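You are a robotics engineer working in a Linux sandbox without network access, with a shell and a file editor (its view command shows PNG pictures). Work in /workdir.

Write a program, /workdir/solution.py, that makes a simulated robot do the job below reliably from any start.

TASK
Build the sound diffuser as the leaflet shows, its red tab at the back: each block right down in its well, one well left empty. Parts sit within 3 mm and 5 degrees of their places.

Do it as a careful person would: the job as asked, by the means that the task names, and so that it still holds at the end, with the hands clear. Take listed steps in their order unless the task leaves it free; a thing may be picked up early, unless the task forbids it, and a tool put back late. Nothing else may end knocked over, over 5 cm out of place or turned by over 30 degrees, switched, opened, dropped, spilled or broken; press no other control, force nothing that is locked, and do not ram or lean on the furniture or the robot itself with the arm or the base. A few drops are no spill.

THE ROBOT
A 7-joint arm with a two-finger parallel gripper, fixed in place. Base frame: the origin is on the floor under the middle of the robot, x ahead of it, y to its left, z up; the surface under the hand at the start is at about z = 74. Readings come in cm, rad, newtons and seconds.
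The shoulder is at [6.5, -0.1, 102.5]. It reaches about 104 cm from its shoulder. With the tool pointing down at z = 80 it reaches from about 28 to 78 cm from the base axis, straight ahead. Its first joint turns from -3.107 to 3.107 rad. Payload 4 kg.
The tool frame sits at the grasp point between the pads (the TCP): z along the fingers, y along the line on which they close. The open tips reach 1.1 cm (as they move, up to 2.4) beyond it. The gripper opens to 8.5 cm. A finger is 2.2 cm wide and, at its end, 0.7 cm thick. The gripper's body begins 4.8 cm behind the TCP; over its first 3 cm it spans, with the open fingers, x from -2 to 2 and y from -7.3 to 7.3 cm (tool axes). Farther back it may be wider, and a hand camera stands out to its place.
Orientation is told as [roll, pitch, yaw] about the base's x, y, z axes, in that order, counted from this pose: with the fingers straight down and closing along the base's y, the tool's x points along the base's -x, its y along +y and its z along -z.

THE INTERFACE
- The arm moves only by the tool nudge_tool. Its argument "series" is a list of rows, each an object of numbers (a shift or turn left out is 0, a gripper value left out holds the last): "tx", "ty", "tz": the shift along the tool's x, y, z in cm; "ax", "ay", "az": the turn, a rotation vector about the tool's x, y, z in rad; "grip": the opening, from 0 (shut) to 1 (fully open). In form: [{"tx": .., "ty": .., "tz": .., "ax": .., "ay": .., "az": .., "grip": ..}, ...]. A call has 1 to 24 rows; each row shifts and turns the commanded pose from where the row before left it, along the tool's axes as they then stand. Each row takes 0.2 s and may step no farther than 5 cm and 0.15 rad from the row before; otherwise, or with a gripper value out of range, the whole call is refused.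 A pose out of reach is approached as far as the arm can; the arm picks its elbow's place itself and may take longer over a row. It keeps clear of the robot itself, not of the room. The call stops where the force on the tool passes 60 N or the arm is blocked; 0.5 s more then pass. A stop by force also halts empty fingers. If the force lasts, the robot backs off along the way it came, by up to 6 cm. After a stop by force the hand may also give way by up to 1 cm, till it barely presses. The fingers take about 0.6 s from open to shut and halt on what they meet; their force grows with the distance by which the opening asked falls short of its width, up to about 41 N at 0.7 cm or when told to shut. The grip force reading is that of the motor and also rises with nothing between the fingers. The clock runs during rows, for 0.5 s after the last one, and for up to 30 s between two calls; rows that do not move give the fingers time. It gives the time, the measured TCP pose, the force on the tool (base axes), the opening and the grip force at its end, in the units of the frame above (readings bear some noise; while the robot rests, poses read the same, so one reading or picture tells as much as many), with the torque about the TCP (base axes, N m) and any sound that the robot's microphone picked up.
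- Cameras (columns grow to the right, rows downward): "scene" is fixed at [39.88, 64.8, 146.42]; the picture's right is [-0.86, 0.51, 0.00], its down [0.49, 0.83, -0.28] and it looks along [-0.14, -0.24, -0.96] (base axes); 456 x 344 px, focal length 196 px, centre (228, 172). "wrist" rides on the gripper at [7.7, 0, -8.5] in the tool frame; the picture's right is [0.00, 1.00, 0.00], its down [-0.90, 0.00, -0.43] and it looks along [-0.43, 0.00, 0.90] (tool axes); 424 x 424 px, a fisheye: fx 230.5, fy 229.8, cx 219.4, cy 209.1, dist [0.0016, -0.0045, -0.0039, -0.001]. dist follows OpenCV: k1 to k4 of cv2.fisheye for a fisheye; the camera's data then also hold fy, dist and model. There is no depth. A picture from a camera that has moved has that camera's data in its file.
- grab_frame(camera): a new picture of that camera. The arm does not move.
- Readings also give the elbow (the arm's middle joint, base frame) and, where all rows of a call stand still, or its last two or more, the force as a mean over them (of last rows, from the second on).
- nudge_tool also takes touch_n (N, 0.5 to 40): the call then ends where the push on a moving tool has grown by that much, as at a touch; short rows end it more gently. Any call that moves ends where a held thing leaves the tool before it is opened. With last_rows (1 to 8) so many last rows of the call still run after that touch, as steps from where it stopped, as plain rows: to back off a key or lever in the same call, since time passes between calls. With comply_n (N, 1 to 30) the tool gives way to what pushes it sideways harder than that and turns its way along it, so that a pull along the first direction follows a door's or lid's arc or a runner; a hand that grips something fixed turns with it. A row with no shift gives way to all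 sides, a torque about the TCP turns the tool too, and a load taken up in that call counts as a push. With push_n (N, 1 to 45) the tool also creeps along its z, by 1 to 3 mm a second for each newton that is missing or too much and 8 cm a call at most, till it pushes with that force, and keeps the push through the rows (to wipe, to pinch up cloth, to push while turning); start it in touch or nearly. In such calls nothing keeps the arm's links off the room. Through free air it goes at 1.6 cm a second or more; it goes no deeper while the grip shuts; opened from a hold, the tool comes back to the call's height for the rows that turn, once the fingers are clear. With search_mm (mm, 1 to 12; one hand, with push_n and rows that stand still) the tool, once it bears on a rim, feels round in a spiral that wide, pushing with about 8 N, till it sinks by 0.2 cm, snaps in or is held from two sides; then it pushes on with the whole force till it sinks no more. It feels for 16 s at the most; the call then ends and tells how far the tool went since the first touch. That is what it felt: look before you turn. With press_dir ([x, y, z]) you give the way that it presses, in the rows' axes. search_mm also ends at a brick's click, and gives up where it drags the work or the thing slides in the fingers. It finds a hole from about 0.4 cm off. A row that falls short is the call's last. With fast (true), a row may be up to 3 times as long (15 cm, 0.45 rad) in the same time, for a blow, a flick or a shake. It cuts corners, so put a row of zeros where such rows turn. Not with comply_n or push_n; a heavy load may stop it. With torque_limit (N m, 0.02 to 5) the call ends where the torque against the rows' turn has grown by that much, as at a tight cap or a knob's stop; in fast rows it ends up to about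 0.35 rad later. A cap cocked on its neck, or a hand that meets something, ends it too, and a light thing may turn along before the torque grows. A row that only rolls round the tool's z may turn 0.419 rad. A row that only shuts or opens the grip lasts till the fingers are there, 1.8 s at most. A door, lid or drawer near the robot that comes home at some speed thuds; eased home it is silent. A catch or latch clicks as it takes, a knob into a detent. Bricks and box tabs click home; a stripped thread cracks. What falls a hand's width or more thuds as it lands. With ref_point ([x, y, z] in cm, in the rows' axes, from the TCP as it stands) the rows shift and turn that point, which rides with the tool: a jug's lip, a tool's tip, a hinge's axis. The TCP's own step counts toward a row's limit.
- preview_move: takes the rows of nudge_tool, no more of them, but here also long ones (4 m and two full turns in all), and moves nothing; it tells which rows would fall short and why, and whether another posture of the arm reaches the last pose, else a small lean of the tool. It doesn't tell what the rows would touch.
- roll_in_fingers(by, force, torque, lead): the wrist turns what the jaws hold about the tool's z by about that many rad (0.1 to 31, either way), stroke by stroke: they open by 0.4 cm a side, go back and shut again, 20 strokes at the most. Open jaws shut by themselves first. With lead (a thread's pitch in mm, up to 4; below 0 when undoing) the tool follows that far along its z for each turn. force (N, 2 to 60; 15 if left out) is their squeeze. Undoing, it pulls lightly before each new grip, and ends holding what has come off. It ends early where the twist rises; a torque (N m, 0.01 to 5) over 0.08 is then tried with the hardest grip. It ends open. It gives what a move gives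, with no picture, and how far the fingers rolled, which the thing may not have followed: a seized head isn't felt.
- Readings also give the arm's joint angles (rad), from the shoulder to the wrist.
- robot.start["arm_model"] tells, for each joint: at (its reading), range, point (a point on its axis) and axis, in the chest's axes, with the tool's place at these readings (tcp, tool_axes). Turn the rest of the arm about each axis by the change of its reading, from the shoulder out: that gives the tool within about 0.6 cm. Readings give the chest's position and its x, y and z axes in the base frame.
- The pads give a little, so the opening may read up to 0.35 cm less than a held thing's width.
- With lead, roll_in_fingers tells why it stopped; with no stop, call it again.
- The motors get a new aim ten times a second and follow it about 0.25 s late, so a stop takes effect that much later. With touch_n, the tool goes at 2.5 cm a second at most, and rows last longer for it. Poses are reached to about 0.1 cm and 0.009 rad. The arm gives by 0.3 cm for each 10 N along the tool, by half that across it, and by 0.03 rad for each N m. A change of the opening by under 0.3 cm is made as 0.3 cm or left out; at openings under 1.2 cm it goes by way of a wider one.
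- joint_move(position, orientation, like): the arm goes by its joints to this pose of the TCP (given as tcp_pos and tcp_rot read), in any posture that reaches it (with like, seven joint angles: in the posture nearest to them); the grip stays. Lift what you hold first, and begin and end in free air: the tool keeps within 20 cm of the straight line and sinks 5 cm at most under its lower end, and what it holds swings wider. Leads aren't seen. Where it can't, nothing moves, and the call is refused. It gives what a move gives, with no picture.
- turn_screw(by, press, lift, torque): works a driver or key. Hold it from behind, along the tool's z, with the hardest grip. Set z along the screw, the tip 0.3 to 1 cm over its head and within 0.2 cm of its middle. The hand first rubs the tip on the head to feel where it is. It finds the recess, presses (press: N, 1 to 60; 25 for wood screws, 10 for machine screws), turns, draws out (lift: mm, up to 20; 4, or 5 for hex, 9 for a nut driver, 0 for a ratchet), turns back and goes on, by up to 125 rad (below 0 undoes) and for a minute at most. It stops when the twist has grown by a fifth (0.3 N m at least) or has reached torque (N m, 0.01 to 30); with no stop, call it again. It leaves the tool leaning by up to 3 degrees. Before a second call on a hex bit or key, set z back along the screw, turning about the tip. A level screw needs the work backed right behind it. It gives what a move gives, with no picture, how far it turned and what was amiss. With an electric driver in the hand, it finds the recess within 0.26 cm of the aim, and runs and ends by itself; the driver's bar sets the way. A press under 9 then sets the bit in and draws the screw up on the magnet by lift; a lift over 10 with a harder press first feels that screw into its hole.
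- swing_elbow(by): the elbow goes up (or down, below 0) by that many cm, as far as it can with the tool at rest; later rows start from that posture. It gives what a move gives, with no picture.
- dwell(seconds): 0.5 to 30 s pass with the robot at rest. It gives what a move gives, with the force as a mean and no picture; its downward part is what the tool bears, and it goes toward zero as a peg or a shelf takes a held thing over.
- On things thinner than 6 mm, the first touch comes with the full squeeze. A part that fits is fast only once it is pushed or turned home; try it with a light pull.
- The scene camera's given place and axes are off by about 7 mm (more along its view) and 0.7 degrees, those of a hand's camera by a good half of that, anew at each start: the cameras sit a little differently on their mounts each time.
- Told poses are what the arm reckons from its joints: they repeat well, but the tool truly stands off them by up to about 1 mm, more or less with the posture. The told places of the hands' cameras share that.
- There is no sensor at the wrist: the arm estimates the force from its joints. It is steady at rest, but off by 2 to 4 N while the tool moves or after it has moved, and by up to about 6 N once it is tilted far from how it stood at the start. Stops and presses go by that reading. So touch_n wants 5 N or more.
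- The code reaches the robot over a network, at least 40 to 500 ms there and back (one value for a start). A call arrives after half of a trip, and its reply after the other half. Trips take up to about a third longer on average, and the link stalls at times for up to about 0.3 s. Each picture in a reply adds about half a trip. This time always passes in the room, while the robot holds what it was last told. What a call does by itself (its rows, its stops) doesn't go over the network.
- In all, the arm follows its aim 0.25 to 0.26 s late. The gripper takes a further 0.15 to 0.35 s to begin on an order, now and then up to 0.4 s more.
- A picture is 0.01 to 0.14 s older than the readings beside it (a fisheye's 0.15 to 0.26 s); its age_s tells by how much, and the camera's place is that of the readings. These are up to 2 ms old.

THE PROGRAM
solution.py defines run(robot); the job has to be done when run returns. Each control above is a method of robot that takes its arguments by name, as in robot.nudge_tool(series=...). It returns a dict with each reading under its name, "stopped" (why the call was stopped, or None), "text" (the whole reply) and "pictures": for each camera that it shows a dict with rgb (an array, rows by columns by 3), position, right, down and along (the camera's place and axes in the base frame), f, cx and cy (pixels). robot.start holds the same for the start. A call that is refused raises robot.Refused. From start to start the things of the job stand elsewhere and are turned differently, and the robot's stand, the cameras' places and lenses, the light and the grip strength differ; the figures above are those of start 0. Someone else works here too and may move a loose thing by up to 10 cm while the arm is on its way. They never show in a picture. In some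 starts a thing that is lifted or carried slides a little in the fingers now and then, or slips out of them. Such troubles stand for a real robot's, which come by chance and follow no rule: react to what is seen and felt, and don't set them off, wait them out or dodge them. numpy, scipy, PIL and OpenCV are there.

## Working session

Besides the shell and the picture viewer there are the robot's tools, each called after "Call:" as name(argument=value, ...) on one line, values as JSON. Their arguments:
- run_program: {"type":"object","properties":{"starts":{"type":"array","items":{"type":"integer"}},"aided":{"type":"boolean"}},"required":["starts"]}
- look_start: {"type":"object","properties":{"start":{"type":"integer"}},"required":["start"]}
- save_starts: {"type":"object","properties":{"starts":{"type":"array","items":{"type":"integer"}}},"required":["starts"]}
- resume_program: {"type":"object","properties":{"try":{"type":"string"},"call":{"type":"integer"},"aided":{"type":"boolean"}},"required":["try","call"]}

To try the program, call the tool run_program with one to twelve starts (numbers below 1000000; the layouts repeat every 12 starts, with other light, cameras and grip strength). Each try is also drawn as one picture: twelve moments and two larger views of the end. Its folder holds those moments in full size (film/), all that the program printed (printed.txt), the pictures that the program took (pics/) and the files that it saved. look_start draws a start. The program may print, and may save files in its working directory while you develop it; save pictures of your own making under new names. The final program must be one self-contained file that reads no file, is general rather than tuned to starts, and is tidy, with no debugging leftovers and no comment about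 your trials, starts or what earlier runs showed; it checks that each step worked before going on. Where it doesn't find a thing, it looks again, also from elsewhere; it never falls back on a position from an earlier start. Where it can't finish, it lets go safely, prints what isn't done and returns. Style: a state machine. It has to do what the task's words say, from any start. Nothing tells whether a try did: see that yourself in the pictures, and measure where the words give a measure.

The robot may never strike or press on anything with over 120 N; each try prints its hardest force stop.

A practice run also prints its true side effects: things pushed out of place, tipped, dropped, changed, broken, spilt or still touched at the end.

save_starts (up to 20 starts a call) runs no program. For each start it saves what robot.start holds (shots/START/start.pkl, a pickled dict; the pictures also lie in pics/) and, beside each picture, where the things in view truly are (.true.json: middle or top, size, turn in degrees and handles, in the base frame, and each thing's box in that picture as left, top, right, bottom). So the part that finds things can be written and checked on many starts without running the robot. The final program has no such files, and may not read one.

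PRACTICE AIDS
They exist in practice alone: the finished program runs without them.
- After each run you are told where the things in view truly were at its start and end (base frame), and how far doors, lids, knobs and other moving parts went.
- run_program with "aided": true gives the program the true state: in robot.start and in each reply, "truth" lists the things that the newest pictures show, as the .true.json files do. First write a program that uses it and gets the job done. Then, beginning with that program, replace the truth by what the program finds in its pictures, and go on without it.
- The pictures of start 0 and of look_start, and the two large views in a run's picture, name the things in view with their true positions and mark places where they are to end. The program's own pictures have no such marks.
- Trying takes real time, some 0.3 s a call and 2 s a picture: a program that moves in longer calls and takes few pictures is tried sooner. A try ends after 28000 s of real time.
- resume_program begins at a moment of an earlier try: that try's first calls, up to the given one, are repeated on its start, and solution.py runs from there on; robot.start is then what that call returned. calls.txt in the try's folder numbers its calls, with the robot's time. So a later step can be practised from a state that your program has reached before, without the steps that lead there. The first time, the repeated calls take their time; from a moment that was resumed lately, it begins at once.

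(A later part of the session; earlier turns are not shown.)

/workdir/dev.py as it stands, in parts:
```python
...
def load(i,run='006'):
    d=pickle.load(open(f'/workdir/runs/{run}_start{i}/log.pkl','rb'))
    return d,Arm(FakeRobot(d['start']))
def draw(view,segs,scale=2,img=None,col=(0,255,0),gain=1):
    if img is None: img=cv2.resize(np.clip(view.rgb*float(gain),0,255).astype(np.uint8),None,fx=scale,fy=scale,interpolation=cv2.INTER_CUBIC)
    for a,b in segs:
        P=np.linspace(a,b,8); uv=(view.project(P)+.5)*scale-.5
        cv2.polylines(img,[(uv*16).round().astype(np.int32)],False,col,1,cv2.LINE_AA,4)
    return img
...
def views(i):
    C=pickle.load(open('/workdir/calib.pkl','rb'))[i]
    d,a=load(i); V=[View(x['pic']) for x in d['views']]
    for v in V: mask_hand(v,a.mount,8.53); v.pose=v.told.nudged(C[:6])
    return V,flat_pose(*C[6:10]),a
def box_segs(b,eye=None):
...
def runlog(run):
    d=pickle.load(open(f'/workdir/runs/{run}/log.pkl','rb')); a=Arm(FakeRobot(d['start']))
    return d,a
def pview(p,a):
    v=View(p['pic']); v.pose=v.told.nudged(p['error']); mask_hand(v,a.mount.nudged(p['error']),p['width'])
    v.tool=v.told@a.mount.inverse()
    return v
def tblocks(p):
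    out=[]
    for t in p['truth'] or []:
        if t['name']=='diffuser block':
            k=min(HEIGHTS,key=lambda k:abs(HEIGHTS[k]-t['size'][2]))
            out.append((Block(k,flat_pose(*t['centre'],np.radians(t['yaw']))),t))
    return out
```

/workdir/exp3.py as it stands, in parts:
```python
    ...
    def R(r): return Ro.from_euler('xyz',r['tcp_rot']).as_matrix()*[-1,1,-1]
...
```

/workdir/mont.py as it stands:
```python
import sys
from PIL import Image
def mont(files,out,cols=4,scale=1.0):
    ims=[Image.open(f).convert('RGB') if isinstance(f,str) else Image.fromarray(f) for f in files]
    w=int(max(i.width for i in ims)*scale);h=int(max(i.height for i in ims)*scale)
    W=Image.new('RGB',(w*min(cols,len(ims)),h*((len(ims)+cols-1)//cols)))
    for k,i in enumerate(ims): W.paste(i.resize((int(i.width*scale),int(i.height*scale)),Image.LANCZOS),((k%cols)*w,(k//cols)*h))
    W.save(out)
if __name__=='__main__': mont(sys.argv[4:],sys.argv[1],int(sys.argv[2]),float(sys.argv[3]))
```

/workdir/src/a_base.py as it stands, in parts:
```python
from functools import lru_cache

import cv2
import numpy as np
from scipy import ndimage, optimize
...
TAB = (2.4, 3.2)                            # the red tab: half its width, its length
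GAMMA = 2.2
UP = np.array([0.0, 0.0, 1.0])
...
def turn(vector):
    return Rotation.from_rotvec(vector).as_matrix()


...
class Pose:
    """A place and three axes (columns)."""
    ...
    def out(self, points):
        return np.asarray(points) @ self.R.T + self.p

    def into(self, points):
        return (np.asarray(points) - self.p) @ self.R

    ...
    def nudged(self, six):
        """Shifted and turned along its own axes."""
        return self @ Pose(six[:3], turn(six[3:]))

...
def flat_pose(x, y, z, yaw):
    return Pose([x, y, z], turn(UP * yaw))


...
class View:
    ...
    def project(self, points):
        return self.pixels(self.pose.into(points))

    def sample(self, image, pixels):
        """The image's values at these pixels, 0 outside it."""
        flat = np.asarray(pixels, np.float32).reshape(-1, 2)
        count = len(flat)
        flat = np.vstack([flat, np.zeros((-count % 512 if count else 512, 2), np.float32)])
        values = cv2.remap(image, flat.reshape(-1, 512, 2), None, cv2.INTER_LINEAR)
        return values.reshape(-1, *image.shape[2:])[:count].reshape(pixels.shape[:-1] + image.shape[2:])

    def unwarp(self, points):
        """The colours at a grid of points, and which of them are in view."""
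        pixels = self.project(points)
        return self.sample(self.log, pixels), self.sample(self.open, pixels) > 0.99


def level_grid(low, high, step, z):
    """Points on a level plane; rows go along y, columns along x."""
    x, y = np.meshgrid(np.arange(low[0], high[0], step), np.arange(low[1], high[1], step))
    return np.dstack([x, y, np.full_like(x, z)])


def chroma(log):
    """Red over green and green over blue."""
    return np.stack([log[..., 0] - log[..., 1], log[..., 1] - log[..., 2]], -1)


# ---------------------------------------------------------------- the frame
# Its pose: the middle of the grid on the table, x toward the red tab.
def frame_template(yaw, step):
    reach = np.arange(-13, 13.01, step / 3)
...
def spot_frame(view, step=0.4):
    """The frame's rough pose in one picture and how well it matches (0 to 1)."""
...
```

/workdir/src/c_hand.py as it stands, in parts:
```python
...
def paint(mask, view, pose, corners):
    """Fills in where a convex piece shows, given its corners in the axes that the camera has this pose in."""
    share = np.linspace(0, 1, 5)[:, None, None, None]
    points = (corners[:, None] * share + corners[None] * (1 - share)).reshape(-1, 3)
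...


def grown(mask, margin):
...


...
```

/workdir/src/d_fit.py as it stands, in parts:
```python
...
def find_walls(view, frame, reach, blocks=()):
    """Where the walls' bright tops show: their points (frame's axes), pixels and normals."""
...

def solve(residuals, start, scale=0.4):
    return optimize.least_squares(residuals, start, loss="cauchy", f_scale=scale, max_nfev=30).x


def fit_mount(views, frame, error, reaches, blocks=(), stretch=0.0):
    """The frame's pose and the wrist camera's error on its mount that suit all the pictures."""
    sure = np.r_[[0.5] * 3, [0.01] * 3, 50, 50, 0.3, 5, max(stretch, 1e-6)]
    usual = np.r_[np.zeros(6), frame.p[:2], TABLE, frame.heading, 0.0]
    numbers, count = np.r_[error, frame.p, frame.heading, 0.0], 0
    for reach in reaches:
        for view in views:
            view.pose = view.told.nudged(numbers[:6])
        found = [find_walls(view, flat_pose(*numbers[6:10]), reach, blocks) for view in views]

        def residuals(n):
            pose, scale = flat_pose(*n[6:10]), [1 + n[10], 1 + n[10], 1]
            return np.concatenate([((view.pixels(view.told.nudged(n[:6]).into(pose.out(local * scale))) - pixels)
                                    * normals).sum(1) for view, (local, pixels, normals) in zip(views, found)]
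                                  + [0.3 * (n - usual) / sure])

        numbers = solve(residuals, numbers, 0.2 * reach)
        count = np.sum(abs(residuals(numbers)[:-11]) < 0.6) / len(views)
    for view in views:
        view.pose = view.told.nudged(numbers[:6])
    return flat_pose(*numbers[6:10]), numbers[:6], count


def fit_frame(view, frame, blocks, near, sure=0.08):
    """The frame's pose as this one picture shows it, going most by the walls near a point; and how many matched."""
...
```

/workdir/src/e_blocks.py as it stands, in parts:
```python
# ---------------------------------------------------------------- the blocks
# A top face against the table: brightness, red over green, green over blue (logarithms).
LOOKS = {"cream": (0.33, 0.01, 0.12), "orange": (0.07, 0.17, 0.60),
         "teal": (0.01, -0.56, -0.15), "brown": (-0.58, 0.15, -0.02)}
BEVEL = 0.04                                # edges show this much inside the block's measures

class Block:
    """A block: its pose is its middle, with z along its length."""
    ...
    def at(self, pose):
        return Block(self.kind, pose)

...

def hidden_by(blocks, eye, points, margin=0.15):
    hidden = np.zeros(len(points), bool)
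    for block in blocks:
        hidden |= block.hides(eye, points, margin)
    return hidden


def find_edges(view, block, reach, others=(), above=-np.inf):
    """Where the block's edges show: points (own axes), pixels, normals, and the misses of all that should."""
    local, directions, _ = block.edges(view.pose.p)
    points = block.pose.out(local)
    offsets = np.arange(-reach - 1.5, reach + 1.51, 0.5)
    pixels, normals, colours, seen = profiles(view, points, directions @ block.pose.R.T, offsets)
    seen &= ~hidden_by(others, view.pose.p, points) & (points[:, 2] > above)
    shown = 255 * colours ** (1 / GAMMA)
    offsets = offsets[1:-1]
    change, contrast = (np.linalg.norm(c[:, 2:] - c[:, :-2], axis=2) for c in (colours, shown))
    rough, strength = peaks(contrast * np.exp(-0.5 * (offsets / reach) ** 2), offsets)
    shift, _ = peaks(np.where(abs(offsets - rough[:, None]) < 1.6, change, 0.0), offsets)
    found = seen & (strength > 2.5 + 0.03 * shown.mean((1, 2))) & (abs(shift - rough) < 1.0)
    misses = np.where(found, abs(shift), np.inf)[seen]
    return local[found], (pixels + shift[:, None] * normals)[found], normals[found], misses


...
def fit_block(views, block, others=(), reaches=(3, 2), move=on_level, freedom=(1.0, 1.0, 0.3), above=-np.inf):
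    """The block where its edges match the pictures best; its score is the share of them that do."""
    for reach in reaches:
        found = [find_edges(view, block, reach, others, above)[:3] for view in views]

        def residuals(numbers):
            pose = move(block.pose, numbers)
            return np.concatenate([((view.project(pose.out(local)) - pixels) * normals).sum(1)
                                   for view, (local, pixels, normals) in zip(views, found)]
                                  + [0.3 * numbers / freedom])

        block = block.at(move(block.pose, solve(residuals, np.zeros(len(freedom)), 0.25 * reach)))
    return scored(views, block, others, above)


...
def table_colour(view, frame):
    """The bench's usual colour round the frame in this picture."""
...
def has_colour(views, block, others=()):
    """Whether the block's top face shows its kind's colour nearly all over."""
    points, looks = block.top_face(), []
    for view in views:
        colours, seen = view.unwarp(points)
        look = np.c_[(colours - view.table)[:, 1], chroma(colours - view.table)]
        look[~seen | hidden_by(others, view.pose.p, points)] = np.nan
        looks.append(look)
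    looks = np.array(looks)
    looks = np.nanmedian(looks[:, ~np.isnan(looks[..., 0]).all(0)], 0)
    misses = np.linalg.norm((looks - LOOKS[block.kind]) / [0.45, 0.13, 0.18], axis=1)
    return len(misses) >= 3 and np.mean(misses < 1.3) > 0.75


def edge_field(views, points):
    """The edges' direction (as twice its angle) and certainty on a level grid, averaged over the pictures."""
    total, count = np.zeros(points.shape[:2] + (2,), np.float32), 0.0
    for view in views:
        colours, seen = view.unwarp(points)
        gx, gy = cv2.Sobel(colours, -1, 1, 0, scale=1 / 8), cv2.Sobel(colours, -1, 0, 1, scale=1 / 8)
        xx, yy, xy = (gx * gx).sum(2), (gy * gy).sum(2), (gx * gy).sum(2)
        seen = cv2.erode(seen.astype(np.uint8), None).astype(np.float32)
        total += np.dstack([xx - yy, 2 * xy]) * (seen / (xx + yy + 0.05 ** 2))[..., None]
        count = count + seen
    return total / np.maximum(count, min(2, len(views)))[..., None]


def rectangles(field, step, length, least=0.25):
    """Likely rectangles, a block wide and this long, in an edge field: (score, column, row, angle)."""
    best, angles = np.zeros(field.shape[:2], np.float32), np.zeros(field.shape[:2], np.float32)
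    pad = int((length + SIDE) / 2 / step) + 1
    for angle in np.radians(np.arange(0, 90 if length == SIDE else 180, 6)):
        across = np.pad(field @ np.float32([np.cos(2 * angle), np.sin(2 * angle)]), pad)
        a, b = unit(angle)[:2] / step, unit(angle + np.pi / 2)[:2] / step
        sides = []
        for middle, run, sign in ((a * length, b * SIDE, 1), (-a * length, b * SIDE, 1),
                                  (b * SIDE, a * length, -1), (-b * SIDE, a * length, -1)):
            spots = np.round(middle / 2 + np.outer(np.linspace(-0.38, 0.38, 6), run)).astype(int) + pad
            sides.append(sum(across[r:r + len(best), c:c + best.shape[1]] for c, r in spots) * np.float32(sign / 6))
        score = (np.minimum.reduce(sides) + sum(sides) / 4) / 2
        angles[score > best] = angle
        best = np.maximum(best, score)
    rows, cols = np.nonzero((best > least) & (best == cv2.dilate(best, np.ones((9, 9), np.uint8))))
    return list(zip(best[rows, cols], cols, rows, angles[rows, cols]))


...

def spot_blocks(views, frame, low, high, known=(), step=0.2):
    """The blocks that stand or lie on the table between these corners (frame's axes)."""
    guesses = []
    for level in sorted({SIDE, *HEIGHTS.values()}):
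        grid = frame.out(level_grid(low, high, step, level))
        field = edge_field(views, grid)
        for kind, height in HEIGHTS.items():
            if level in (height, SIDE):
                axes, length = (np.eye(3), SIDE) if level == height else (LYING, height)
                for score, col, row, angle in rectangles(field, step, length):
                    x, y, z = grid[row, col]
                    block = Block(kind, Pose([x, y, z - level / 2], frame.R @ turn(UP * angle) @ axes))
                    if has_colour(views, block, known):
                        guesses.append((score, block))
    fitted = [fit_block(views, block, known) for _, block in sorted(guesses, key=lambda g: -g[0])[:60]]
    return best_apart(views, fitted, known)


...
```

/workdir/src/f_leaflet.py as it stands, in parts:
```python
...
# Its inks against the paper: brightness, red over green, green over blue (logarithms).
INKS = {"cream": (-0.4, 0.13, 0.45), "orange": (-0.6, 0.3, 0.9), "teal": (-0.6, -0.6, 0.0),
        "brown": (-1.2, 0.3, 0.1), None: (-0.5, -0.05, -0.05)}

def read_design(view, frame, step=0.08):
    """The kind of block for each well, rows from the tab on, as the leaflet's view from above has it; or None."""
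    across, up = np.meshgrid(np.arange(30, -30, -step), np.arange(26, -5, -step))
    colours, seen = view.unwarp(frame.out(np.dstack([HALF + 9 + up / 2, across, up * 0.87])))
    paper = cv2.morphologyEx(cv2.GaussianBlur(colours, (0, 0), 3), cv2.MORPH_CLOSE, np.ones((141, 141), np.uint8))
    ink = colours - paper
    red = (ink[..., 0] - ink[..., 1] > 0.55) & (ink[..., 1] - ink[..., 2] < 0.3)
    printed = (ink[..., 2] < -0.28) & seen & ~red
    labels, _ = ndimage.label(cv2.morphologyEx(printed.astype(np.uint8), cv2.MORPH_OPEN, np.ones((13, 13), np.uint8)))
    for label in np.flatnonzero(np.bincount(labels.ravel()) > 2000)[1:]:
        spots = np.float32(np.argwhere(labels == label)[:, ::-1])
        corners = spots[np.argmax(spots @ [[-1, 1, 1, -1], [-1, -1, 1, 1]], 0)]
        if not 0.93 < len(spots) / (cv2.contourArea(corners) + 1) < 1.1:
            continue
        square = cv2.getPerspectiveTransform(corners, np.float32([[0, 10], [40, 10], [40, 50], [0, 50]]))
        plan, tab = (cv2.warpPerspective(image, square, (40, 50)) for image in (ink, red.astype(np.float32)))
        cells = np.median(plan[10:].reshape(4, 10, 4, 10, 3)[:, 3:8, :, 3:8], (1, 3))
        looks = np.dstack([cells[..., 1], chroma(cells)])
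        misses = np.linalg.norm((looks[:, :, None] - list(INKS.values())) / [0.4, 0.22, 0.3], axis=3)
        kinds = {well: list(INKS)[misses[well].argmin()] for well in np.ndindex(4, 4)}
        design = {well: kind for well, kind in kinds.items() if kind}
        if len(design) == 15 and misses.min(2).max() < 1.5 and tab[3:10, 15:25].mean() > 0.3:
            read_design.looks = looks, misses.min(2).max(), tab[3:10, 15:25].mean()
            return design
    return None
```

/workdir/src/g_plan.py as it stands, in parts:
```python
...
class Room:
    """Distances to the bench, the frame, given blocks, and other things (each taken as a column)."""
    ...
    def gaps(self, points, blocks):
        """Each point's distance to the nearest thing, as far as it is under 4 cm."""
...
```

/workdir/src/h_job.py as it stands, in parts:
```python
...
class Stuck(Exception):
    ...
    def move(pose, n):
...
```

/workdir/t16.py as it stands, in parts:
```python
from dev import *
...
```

View /workdir/v/a.png

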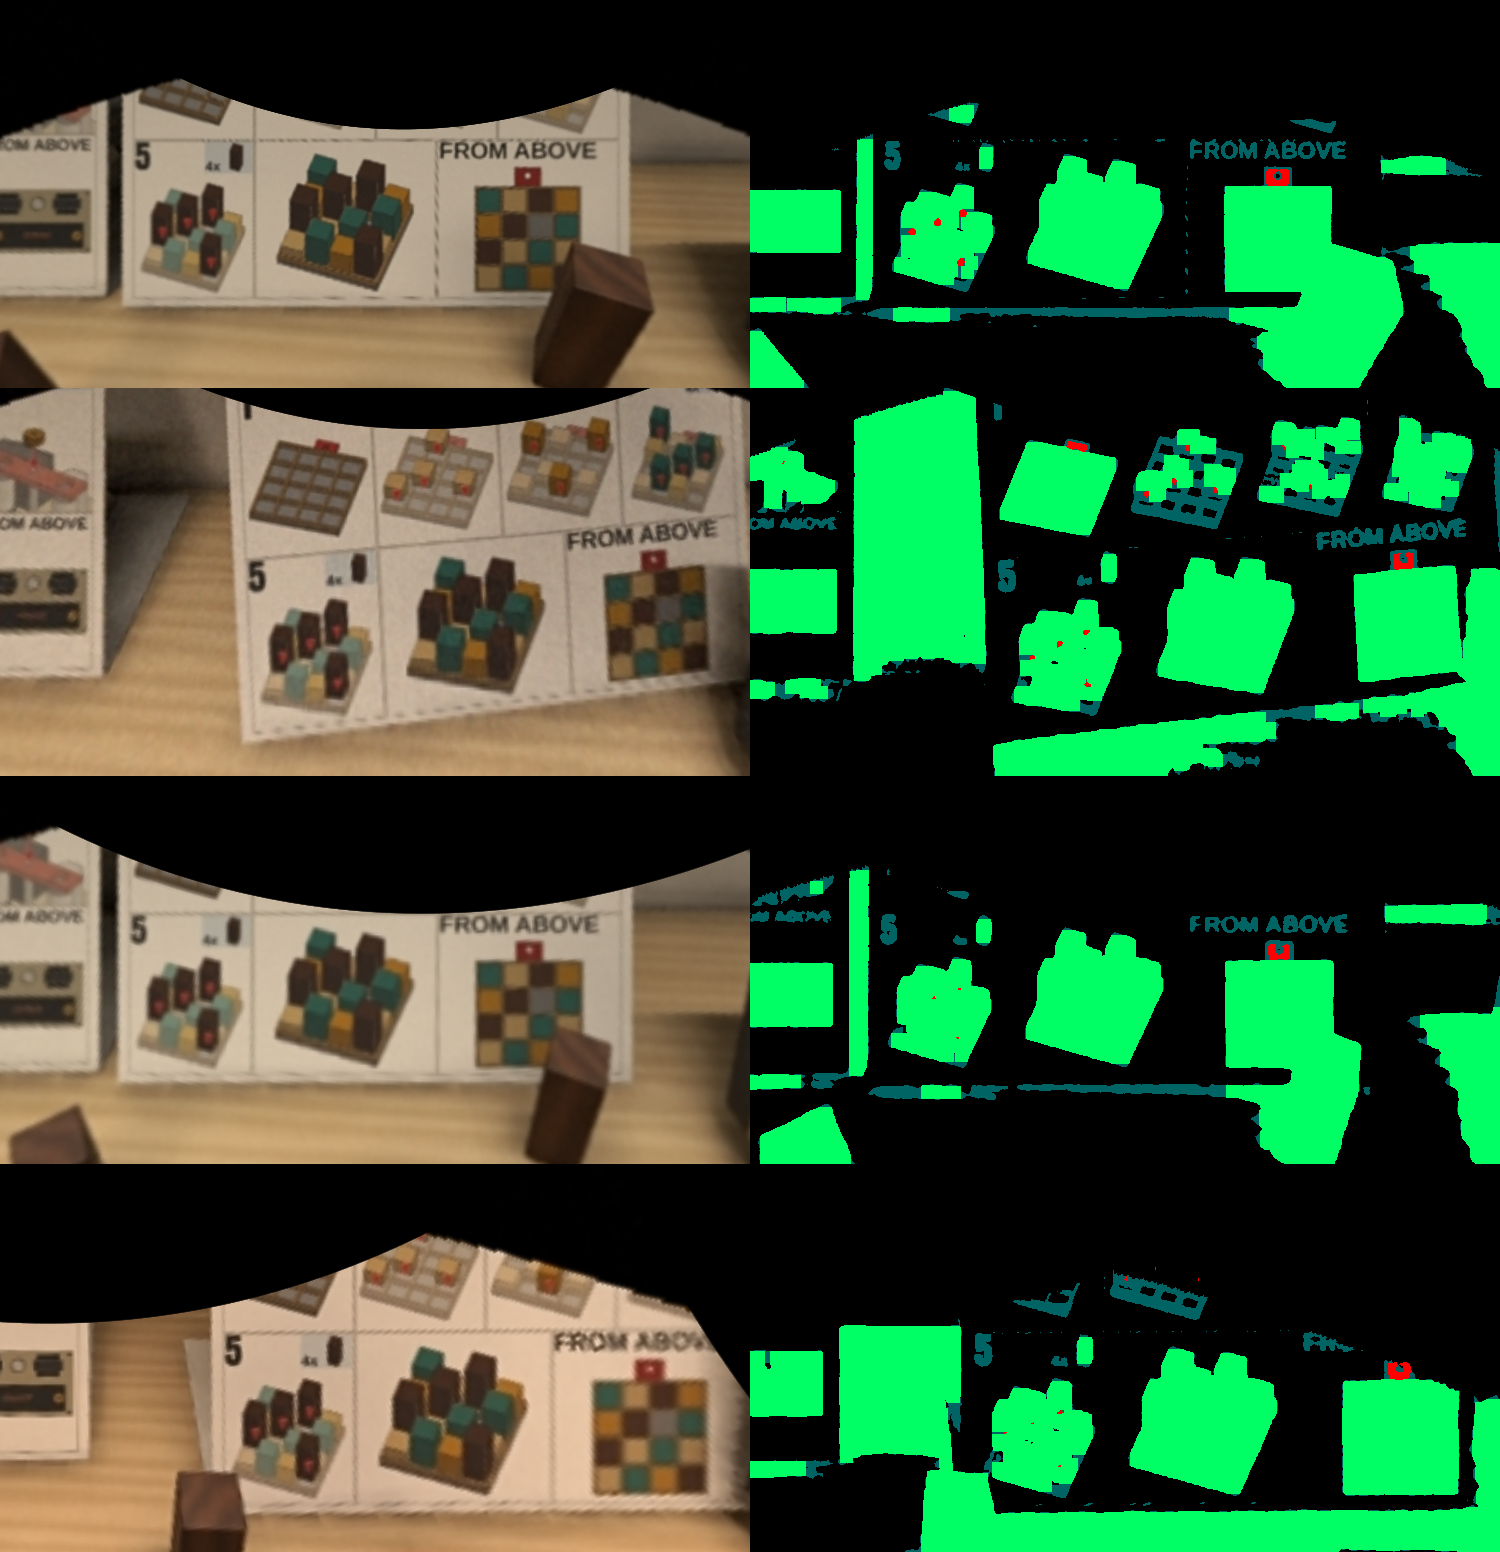

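```bash
cd /workdir; python3 - <<'E'
s=open('src/f_leaflet.py').read()
s=s.replace('''INKS = {"cream": (-0.4, 0.13, 0.45), "orange": (-0.6, 0.3, 0.9), "teal": (-0.6, -0.6, 0.0),
        "brown": (-1.2, 0.3, 0.1), None: (-0.5, -0.05, -0.05)}''','''INKS = {"cream": (-0.41, 0.14, 0.3), "orange": (-0.63, 0.29, 0.76), "teal": (-0.78, -0.49, 0.03),
        "brown": (-1.3, 0.23, 0.11), None: (-0.65, -0.01, -0.03)}''')
s=s.replace("np.arange(30, -30, -step), np.arange(26, -5, -step)","np.arange(38, -38, -step), np.arange(28, -9, -step)")
s=s.replace("np.ones((13, 13), np.uint8)","np.ones((27, 27), np.uint8)")
s=s.replace("/ [0.4, 0.22, 0.3]","/ [0.35, 0.18, 0.22]").replace("max() < 1.5 and tab[3:10, 15:25].mean() > 0.3","max() < 1.0 and tab[3:10, 15:25].mean() > 0.15").replace("> 0.55) & (ink","> 0.5) & (ink")
open('src/f_leaflet.py','w').write(s)

s=open('src/d_fit.py').read()
s=s.replace('''def solve(residuals, start, scale=0.4):
    return optimize.least_squares(residuals, start, loss="cauchy", f_scale=scale, max_nfev=30).x
''','''def solve(misses, start, usual, freedom, scale):
    """The numbers that make the misses small, heeding little those beyond scale, and that stay near the usual."""
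    def residuals(numbers):
        scaled = misses(numbers) / scale
        return np.r_[scale * np.sign(scaled) * np.sqrt(np.log1p(scaled ** 2)), 0.3 * (numbers - usual) / freedom]

    return optimize.least_squares(residuals, start, x_scale="jac", max_nfev=30).x
''')
a=s.index('def fit_mount'); 
s=s[:a]+'''def fit_frame(views, frame, error, reaches, blocks=(), give=0.0):
    """The frame's pose that suits all the pictures, the wrist camera's error on its mount (which may change by
    about give), and how many points of the walls matched in a picture."""
    freedom = np.r_[np.repeat([1.0, 0.02], 3) * give, 50, 50, 0.6 * give, 5, 0.02 * give] + 1e-5
    numbers = usual = np.r_[error, frame.p, frame.heading, 0.0]
    for reach in reaches:
        for view in views:
            view.pose = view.told.nudged(numbers[:6])
        found = [find_walls(view, flat_pose(*numbers[6:10]), reach, blocks) for view in views]

        def misses(n):
            pose, stretch = flat_pose(*n[6:10]), [1 + n[10], 1 + n[10], 1]
            return np.concatenate([((view.pixels(view.told.nudged(n[:6]).into(pose.out(local * stretch))) - pixels)
                                    * normals).sum(1) for view, (local, pixels, normals) in zip(views, found)])

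        numbers = solve(misses, numbers, usual, freedom, 0.2 * reach)
    for view in views:
        view.pose = view.told.nudged(numbers[:6])
    return flat_pose(*numbers[6:10]), numbers[:6], np.sum(abs(misses(numbers)) < 0.6) / len(views)
'''
open('src/d_fit.py','w').write(s)

s=open('src/e_blocks.py').read()
s=s.replace('''        def residuals(numbers):
            pose = move(block.pose, numbers)
            return np.concatenate([((view.project(pose.out(local)) - pixels) * normals).sum(1)
                                   for view, (local, pixels, normals) in zip(views, found)]
                                  + [0.3 * numbers / freedom])

        block = block.at(move(block.pose, solve(residuals, np.zeros(len(freedom)), 0.25 * reach)))''','''        def misses(numbers):
            pose = move(block.pose, numbers)
            return np.concatenate([((view.project(pose.out(local)) - pixels) * normals).sum(1)
                                   for view, (local, pixels, normals) in zip(views, found)])

        still = np.zeros(len(freedom))
        block = block.at(move(block.pose, solve(misses, still, still, freedom, 0.25 * reach)))''')
s=s.replace(", above=-np.inf","").replace(", above)",")").replace(" & (points[:, 2] > above)","")
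open('src/e_blocks.py','w').write(s)
E
python3 t16.py | head -12
cat > t19.py <<'E'
from dev import *
np.set_printoptions(suppress=True,precision=3,linewidth=200)
C=pickle.load(open('calib.pkl','rb'))
def cal(V):
    F,m=spot_frame(V[7])
    F,e,c=fit_frame(V[7:8],F,np.zeros(6),(6,3))
    F,e,c1=fit_frame(V[:10],F,e,(5,3),give=0.5); F1=F
    F,e,c=fit_frame(V,F,e,(8,3,2),give=0.5)
    return F1,F,e,c1,c
for i in range(12):
    V,F0,a=views(i)
    for v in V: v.pose=v.told
    t=time.time(); F1,F,e,c1,c=cal(V); print(i,F1.p-F0.p,F.p-F0.p,e-C[i][:6],round(c1),round(c),round(time.time()-t,1))
E
python3 t19.py
```

```text
0 YYYYYYYYYYY.... 1.4 [0.54 0.84] [0.14 0.68]
1 .YYYYYYYYYY.... 1.2 [0.95 0.79] [0.27 0.41]
2 .YYYYYYYYYY.... 1.3 [0.76 0.75] [0.17 0.27]
3 YYYYYYYYYYY.... 1.2 [0.51 0.72] [0.17 0.46]
4 .....Y......... 1.3 [0.67 0.51] [0.67 0.51]
5 YYYY.YYYYYY.... 1.2 [0.69 0.79] [0.23 0.7 ]
6 YYYY..YYYYY.... 1.2 [0.44 0.62] [0.13 0.32]
7 YYYYYYYYYYY.... 1.1 [0.43 0.85] [0.13 0.67]
8 YYYYY.YYYYY.... 1.1 [0.54 0.82] [0.18 0.67]
9 YYYYYYYYYYY.... 1.2 [0.46 0.75] [0.2  0.52]
10 YY...YYYYYY.... 1.2 [0.56 0.65] [0.22 0.32]
11 YYYYYYYYY.Y.... 1.2 [0.84 0.81] [0.22 0.5 ]
0 [-0.497 -0.105  0.13 ] [ 0.   -0.   -0.03] [-0. -0. -0. -0.  0. -0.] 71 71 1.7
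1 [0.38  0.135 0.1  ] [-0.   -0.   -0.03] [-0.    -0.001  0.    -0.     0.    -0.   ] 71 71 1.6
2 [ 0.504  0.044 -0.418] [ 0.     0.    -0.031] [-0. -0.  0. -0.  0.  0.] 71 71 1.7
3 [ 0.336  0.213 -0.017] [ 0.    -0.    -0.029] [ 0.     0.001 -0.001  0.    -0.     0.   ] 72 71 1.6
4 [-0.379  0.501 -0.163] [-0.    0.   -0.03] [-0. -0.  0. -0.  0. -0.] 72 71 1.6
5 [ 0.339 -0.291  0.43 ] [-0.     0.    -0.029] [ 0.     0.    -0.001  0.    -0.     0.   ] 71 71 1.8
6 [ 0.636  0.18  -0.087] [-0.     0.    -0.029] [ 0.     0.001 -0.     0.    -0.    -0.   ] 71 71 1.7
7 [-0.521 -0.063  0.175] [-0.    0.   -0.03] [-0.    -0.    -0.001 -0.     0.     0.   ] 71 71 1.7
8 [ 0.061 -0.265  0.3  ] [-0.    -0.    -0.029] [-0.     0.    -0.001  0.     0.    -0.   ] 71 71 1.8
9 [0.07  0.103 0.116] [-0.     0.    -0.028] [ 0.     0.002 -0.002  0.    -0.     0.   ] 71 71 1.8
10 [-0.597  0.39   0.076] [ 0.    0.   -0.03] [-0.     0.001 -0.001  0.     0.    -0.   ] 72 71 1.8
11 [ 0.177  0.684 -0.204] [ 0.     0.    -0.032] [-0.    -0.001  0.001 -0.     0.    -0.   ] 72 71 2.0
```

```bash
cd /workdir; sed -i '/read_design.looks/d' src/f_leaflet.py; python3 - <<'E'
s=open('src/e_blocks.py').read()
s=s.replace('''# A top face against the table: brightness, red over green, green over blue (logarithms).
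LOOKS = {"cream": (0.33, 0.01, 0.12), "orange": (0.07, 0.17, 0.60),
         "teal": (0.01, -0.56, -0.15), "brown": (-0.58, 0.15, -0.02)}
''','''# Colours against the bench's, as brightness, red over green and green over blue: lit, shaded, and their spread.
LOOKS = {"cream": np.array([(0.22, 0.0, 0.06), (-0.7, 0.13, 0.26), (0.1, 0.035, 0.04)]),
         "orange": np.array([(-0.04, 0.15, 0.55), (-0.93, 0.28, 0.82), (0.2, 0.05, 0.15)]),
         "teal": np.array([(-0.1, -0.61, -0.21), (-0.98, -0.51, -0.07), (0.2, 0.11, 0.07)]),
         "brown": np.array([(-0.7, 0.12, -0.09), (-1.45, 0.21, 0.1), (0.2, 0.05, 0.06)]),
         "bench": np.array([(0.05, 0.0, -0.01), (-0.5, 0.04, 0.02), (0.08, 0.025, 0.04)])}
''')
s=s.replace('''        look = np.c_[(colours - view.table)[:, 1], chroma(colours - view.table)]
''','''        look = tone(colours - view.table)
''').replace("LOOKS[block.kind]) /","LOOKS[block.kind][0]) /")
open('src/e_blocks.py','w').write(s)
s=open('src/a_base.py').read()
s=s.replace('''

# ---------------------------------------------------------------- the frame''','''

def tone(log):
    """Brightness and chroma."""
    return np.concatenate([log[..., 1:2], chroma(log)], -1)


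# ---------------------------------------------------------------- the frame''')
open('src/a_base.py','w').write(s)
s=open('src/f_leaflet.py').read()
s=s.replace('''        looks = np.dstack([cells[..., 1], chroma(cells)])
        misses = np.linalg.norm((looks[:, :, None]''','''        misses = np.linalg.norm((tone(cells)[:, :, None]''')
open('src/f_leaflet.py','w').write(s)
E
cat > src/e_hunt.py <<'E'


# ---------------------------------------------------------------- blocks that have fallen, in any pose
BOX = np.array(list(product((-1.0, 1.0), repeat=3)))
BOX_EDGES = np.array([(a, b) for a in range(8) for b in range(a) if (BOX[a] != BOX[b]).sum() == 1])
BOX_INSIDE = np.vstack([0.75 * BOX, 0.8 * np.eye(3), -0.8 * np.eye(3)])
CUBE_TURNS = Rotation.create_group("O").as_matrix().round()


def likeness(colours, name):
    """How well colours, taken against the bench's, suit a thing in light or shade (0 to 1)."""
    lit, shaded, spread = LOOKS[name]
    off, line = (tone(colours) - lit) / spread, (shaded - lit) / spread
    shade = np.clip(off @ line / (line @ line), -0.1, 1.3)
    return np.exp(-0.5 * ((off - shade[..., None] * line) ** 2).sum(-1))


def colour_evidence(view, kind, known):
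    """For each pixel: how surely it has the kind's colour, and how far it is to what would mislead or hide."""
    colours = cv2.GaussianBlur(view.log, (0, 0), 0.7) - view.table
    own = likeness(colours, kind)
    clear = np.where(view.open > 0, 200.0, 0.0).astype(np.float32)
    for block in known:
        mask = np.zeros(clear.shape, np.uint8)
        paint(mask, view, view.pose, block.corners)
        far = 0.0 if block.kind == kind else np.linalg.norm(block.pose.p - view.pose.p)
        clear = np.where(grown(mask, 1) > 0, np.minimum(clear, far), clear).astype(np.float32)
    return np.float32(own / (own + likeness(colours, "bench") + 0.04)), clear


def colour_spots(views, kind, known, room, count=4, step=0.8):
    """The places in free air that most look like this kind from all sides, the best first."""
    grid = room.frame.out(np.stack([level_grid(*BENCH_AREA, step, z) for z in np.arange(1.2, 15, step)]))
    total, looks = 0.0, 0.0
    for view in views:
        colour, clear = colour_evidence(view, kind, known)
        pixels = view.project(grid)
        seen = view.sample(clear, pixels) > np.linalg.norm(grid - view.pose.p, axis=-1)
        total, looks = total + seen * view.sample(colour, pixels), looks + seen
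    free = room.gaps(grid.reshape(-1, 3), known).reshape(grid.shape[:3]) > 0.2
    solid = ndimage.gaussian_filter(free * (total / (looks + 0.7)) ** 2, 1.0 / step)
    tops = (solid == ndimage.maximum_filter(solid, 7)) & (solid > 0.08)
    return grid[tops][np.argsort(-solid[tops])[:count]]


class CloseUp:
    """A picture's part round a place, without the lens's bend, made ready for scoring many poses of a block."""

    SIZE, SCALE = 160, 8.0                  # pixels, and pixels to the cm

    def __init__(self, view, place, kind, known):
        far = np.linalg.norm(place - view.pose.p)
        along = (place - view.pose.p) / far
        self.pose = Pose(view.pose.p, Rotation.align_vectors([along], [UP])[0].as_matrix())
        self.focal = far * self.SCALE
        reach = (np.arange(self.SIZE) - self.SIZE / 2) / self.SCALE
        pixels = view.project(self.pose.out(np.dstack([*np.meshgrid(reach, reach), np.full((self.SIZE,) * 2, far)])))
        colour, clear = (view.sample(image, pixels) for image in colour_evidence(view, kind, known))
        edges = edge_directions(view.sample(view.log, pixels), view.sample(view.open, pixels) > 0.99, 0.03)[0]
        self.image = np.dstack([edges, np.where(clear > far, colour, 0.35)]).astype(np.float32)
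        self.shown = np.mean(clear[68:92, 68:92] > far)

    def scores(self, centres, axes, half, blur):
        """How well boxes at these poses match the edges and the colour."""
        def pixels(local):
            points = self.pose.into(centres[:, None] + (local * half) @ axes.transpose(0, 2, 1))
            return np.float32(points[..., :2] / points[..., 2:] * self.focal + self.SIZE / 2)

        image = cv2.GaussianBlur(self.image, (0, 0), blur * self.SCALE)
        a, b = pixels(BOX)[:, BOX_EDGES].transpose(2, 0, 1, 3)
        eye = np.einsum("nij,ni->nj", axes, self.pose.p - centres)
        facing = (BOX[BOX_EDGES].mean(1) * eye[:, None] - half).max(2) > 0.5
        field = sum(cv2.remap(image, a + share * (b - a), None, cv2.INTER_LINEAR) for share in (0.17, 0.39, 0.61, 0.83)) / 4
        dx, dy = (b - a).transpose(2, 0, 1)
        length = np.hypot(dx, dy) + 1e-6
        agree = (field[..., 0] * (dy * dy - dx * dx) - field[..., 1] * 2 * dx * dy) / length
        edges = (agree * facing).sum(1) / ((length * facing).sum(1) + 1e-6)
        colour = cv2.remap(image, pixels(BOX_INSIDE), None, cv2.INTER_LINEAR)[..., 2].mean(1)
        return edges * (1 + 3 * blur) + colour


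def anyhow(pose, numbers):
    return pose.nudged(numbers)


def search_pose(views, kind, place, known, seed=0):
    """The block of this kind near the place, in whatever pose matches the pictures best."""
    random, half = np.random.default_rng(seed), Block(kind, None).half
    shots = [CloseUp(view, place, kind, known) for view in views]
    shots = sorted(shots, key=lambda shot: shot.focal / (shot.shown + 0.01))[:7]
    centres = place + random.normal(0, 0.45 * half.mean(), (80, 50, 3))
    axes = Rotation.from_quat(random.normal(size=(80 * 50, 4))).as_matrix().reshape(80, 50, 3, 3)
    for stride in np.geomspace(0.6, 0.06, 24):
        scores = sum(shot.scores(centres.reshape(-1, 3), axes.reshape(-1, 3, 3), half, 0.06 + 0.6 * stride)
                     for shot in shots).reshape(centres.shape[:2])
        rank = np.argsort(-scores.max(1))[:max(8, int(0.92 * len(scores)))]
        best = rank, scores.argmax(1)[rank]
        steps = random.normal(0, stride, (len(rank), 24, 6)) * (random.random((len(rank), 24, 6)) < 0.6)
        steps[:, 0] = 0
        centres = centres[best][:, None] + steps[..., :3] * [1, 1, 1.5]
        axes = turn(steps[..., 3:].reshape(-1, 3) / half.mean()).reshape(-1, 24, 3, 3) @ axes[best][:, None]
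    guesses = [Block(kind, Pose(p, R)) for p, R in zip(centres[:4, 0], axes[:4, 0])]
    found = max((fit_block(views, guess, known, (3, 2), anyhow, [1] * 3 + [0.3] * 3) for guess in guesses), key=SCORE)
    if kind == "cream":                     # nearly a cube: try each way for its short side
        ways = [found.at(Pose(found.pose.p, np.roll(found.pose.R, k, 1))) for k in range(3)]
        found = max((fit_block(views, way, known, (3, 2, 2), anyhow, [1] * 3 + [0.3] * 3) for way in ways), key=SCORE)
    return found
E
python3 - <<'E'
s=open('/workdir/src/a_base.py').read()
s=s.replace("from functools import lru_cache\n","from functools import lru_cache\nfrom itertools import product\nfrom operator import attrgetter\n")
s=s.replace("GAMMA = 2.2","BENCH_AREA = (-34, -48), (24, 48)           # where blocks are looked for, in the frame's axes\nGAMMA = 2.2")
open('/workdir/src/a_base.py','w').write(s)
s=open('/workdir/src/e_blocks.py').read()
a=s.index('def edge_field'); b=s.index('def rectangles')
s=s[:a]+'''def edge_directions(colours, seen, faint):
    """The edges' direction (as twice its angle) and certainty in an image, and where that could be told."""
    gx, gy = cv2.Sobel(colours, -1, 1, 0, scale=1 / 8), cv2.Sobel(colours, -1, 0, 1, scale=1 / 8)
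    xx, yy, xy = (gx * gx).sum(2), (gy * gy).sum(2), (gx * gy).sum(2)
    seen = cv2.erode(seen.astype(np.uint8), None).astype(np.float32)
    return np.dstack([xx - yy, 2 * xy]) * (seen / (xx + yy + faint ** 2))[..., None], seen


def edge_field(views, points):
    """The edges on a level grid, averaged over the pictures."""
    fields, seen = zip(*[edge_directions(*view.unwarp(points), 0.05) for view in views])
    return sum(fields) / np.maximum(sum(seen), min(2, len(views)))[..., None]


'''+s[b:]
s=s.replace("def spot_blocks(views, frame, low, high, known=(), step=0.2):\n    \"\"\"The blocks that stand or lie on the table between these corners (frame's axes).\"\"\"","def spot_blocks(views, frame, known=(), step=0.2):\n    \"\"\"The blocks that stand or lie flat on the bench, other than the known ones.\"\"\"").replace("level_grid(low, high, step, level)","level_grid(*BENCH_AREA, step, level)")
s=s.replace("def hidden_by(","SCORE = attrgetter(\"score\")\n\n\ndef hidden_by(")
open('/workdir/src/e_blocks.py','w').write(s)
E
cat > t20.py <<'E'
from dev import *
np.set_printoptions(suppress=True,precision=2,linewidth=200)
ims=[]
def surveys(run):
    d,a=runlog(run); P=[p for p in d['pics'] if p['state']=='survey'][15:]
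    for k in range(0,len(P),10): yield P[k:k+10],a
for run in sys.argv[1:]:
    i=int(run.split('start')[1]); c=pickle.load(open(f'v/cloud{i}.pkl','rb')); c=c if isinstance(c,np.ndarray) else c[0]
    for P,a in surveys(run):
        F=Pose(*P[0]['frame']); V=[pview(p,a) for p in P]; room=Room(F,c)
        for v in V: v.table=table_colour(v,F)
        T={}
        for p in P:
            for b,t in tblocks(p): T[tuple(np.round(t['centre']))]=(b,t)
        known=[b for b,t in T.values() if t['tilt']<=2]
        for b,t in T.values():
            if t['tilt']>2 and t['centre'][2]>74:
                t0=time.time(); S=colour_spots(V,b.kind,known,room); t1=time.time()
                ds=np.linalg.norm(S-b.pose.p,axis=1) if len(S) else []
                print(run,b.kind,t['tilt'],'seeds',ds,end=' ')
                if not len(S) or ds.min()>5: print(); continue
                f=search_pose(V,b.kind,S[ds.argmin()],known)
                print('err',f.pose.p-b.pose.p,'tilt %.0f score %.2f'%(np.degrees(np.arccos(abs(f.pose.R[2,2]))),f.score),round(t1-t0,1),round(time.time()-t1,1))
                v=min(V,key=lambda v:np.linalg.norm(v.project(b.pose.p)-[219,170])); u=(v.project(b.pose.p)*4).astype(int)
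                ims.append(draw(v,box_segs(f,v.pose.p),4)[max(0,u[1]-130):u[1]+130,max(0,u[0]-130):u[0]+130])
                if f.score>.55: known.append(f)
mont(ims,'v/a.png',6,1)
E
python3 t20.py 007_start2 008_start0 008_start5 008_start6
```

```text
007_start2 cream 29 seeds [ 8.57  1.46 54.03 46.36] err [-0.04 -0.07 -0.03] tilt 28 score 0.83 0.6 1.6
007_start2 cream 24 seeds [ 1.31 49.74 48.59 43.68] err [-0.08  0.06 -0.1 ] tilt 23 score 0.82 0.6 1.5
007_start2 teal 108 seeds [10.75 19.04  1.17 17.68] err [ 0.02  0.05 -0.19] tilt 73 score 0.77 0.5 1.0
007_start2 cream 42 seeds [38.06  1.14  9.71 30.09] err [-0.07 -0.07  0.02] tilt 41 score 0.78 0.5 1.5
007_start2 brown 90 seeds [23.13  2.34 33.48 24.13] err [-0.02  0.02 -0.17] tilt 90 score 0.83 0.5 1.1
007_start2 orange 26 seeds [ 0.97 40.9  41.05 36.63] err [ 0.02  0.15 -0.22] tilt 25 score 0.67 0.5 1.1
007_start2 cream 29 seeds [34.72  7.77 26.17  1.33] err [-0.    0.01 -0.25] tilt 27 score 0.69 0.5 1.5
007_start2 teal 90 seeds [ 1.06 10.65 16.59] err [-0.03  0.   -0.11] tilt 88 score 0.74 0.6 1.0
007_start2 cream 24 seeds [29.62  1.55 21.33 49.61] err [-0.06  0.05 -0.22] tilt 26 score 0.85 0.5 1.5
007_start2 teal 20 seeds [ 1.46 12.41] err [ 0.05  0.09 -0.14] tilt 20 score 0.74 0.5 1.0
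007_start2 brown 103 seeds [ 1.71 18.11 23.29 38.45] err [-0.09  0.07 -0.03] tilt 77 score 0.84 0.6 1.0
008_start0 orange 83 seeds [ 0.74 45.95 46.23 42.21] err [ 0.02 -0.02 -0.09] tilt 82 score 0.83 0.5 1.0
008_start5 cream 26 seeds [ 1.29 52.94 57.45 41.16] err [ 0.11 -0.22  0.  ] tilt 25 score 0.82 0.5 1.4
008_start5 cream 28 seeds [37.41 53.79 57.58 29.46] 
008_start6 cream 129 seeds [ 0.59 28.   35.73 54.54] err [ 0.1   0.05 -0.03] tilt 48 score 0.82 0.6 1.4
```

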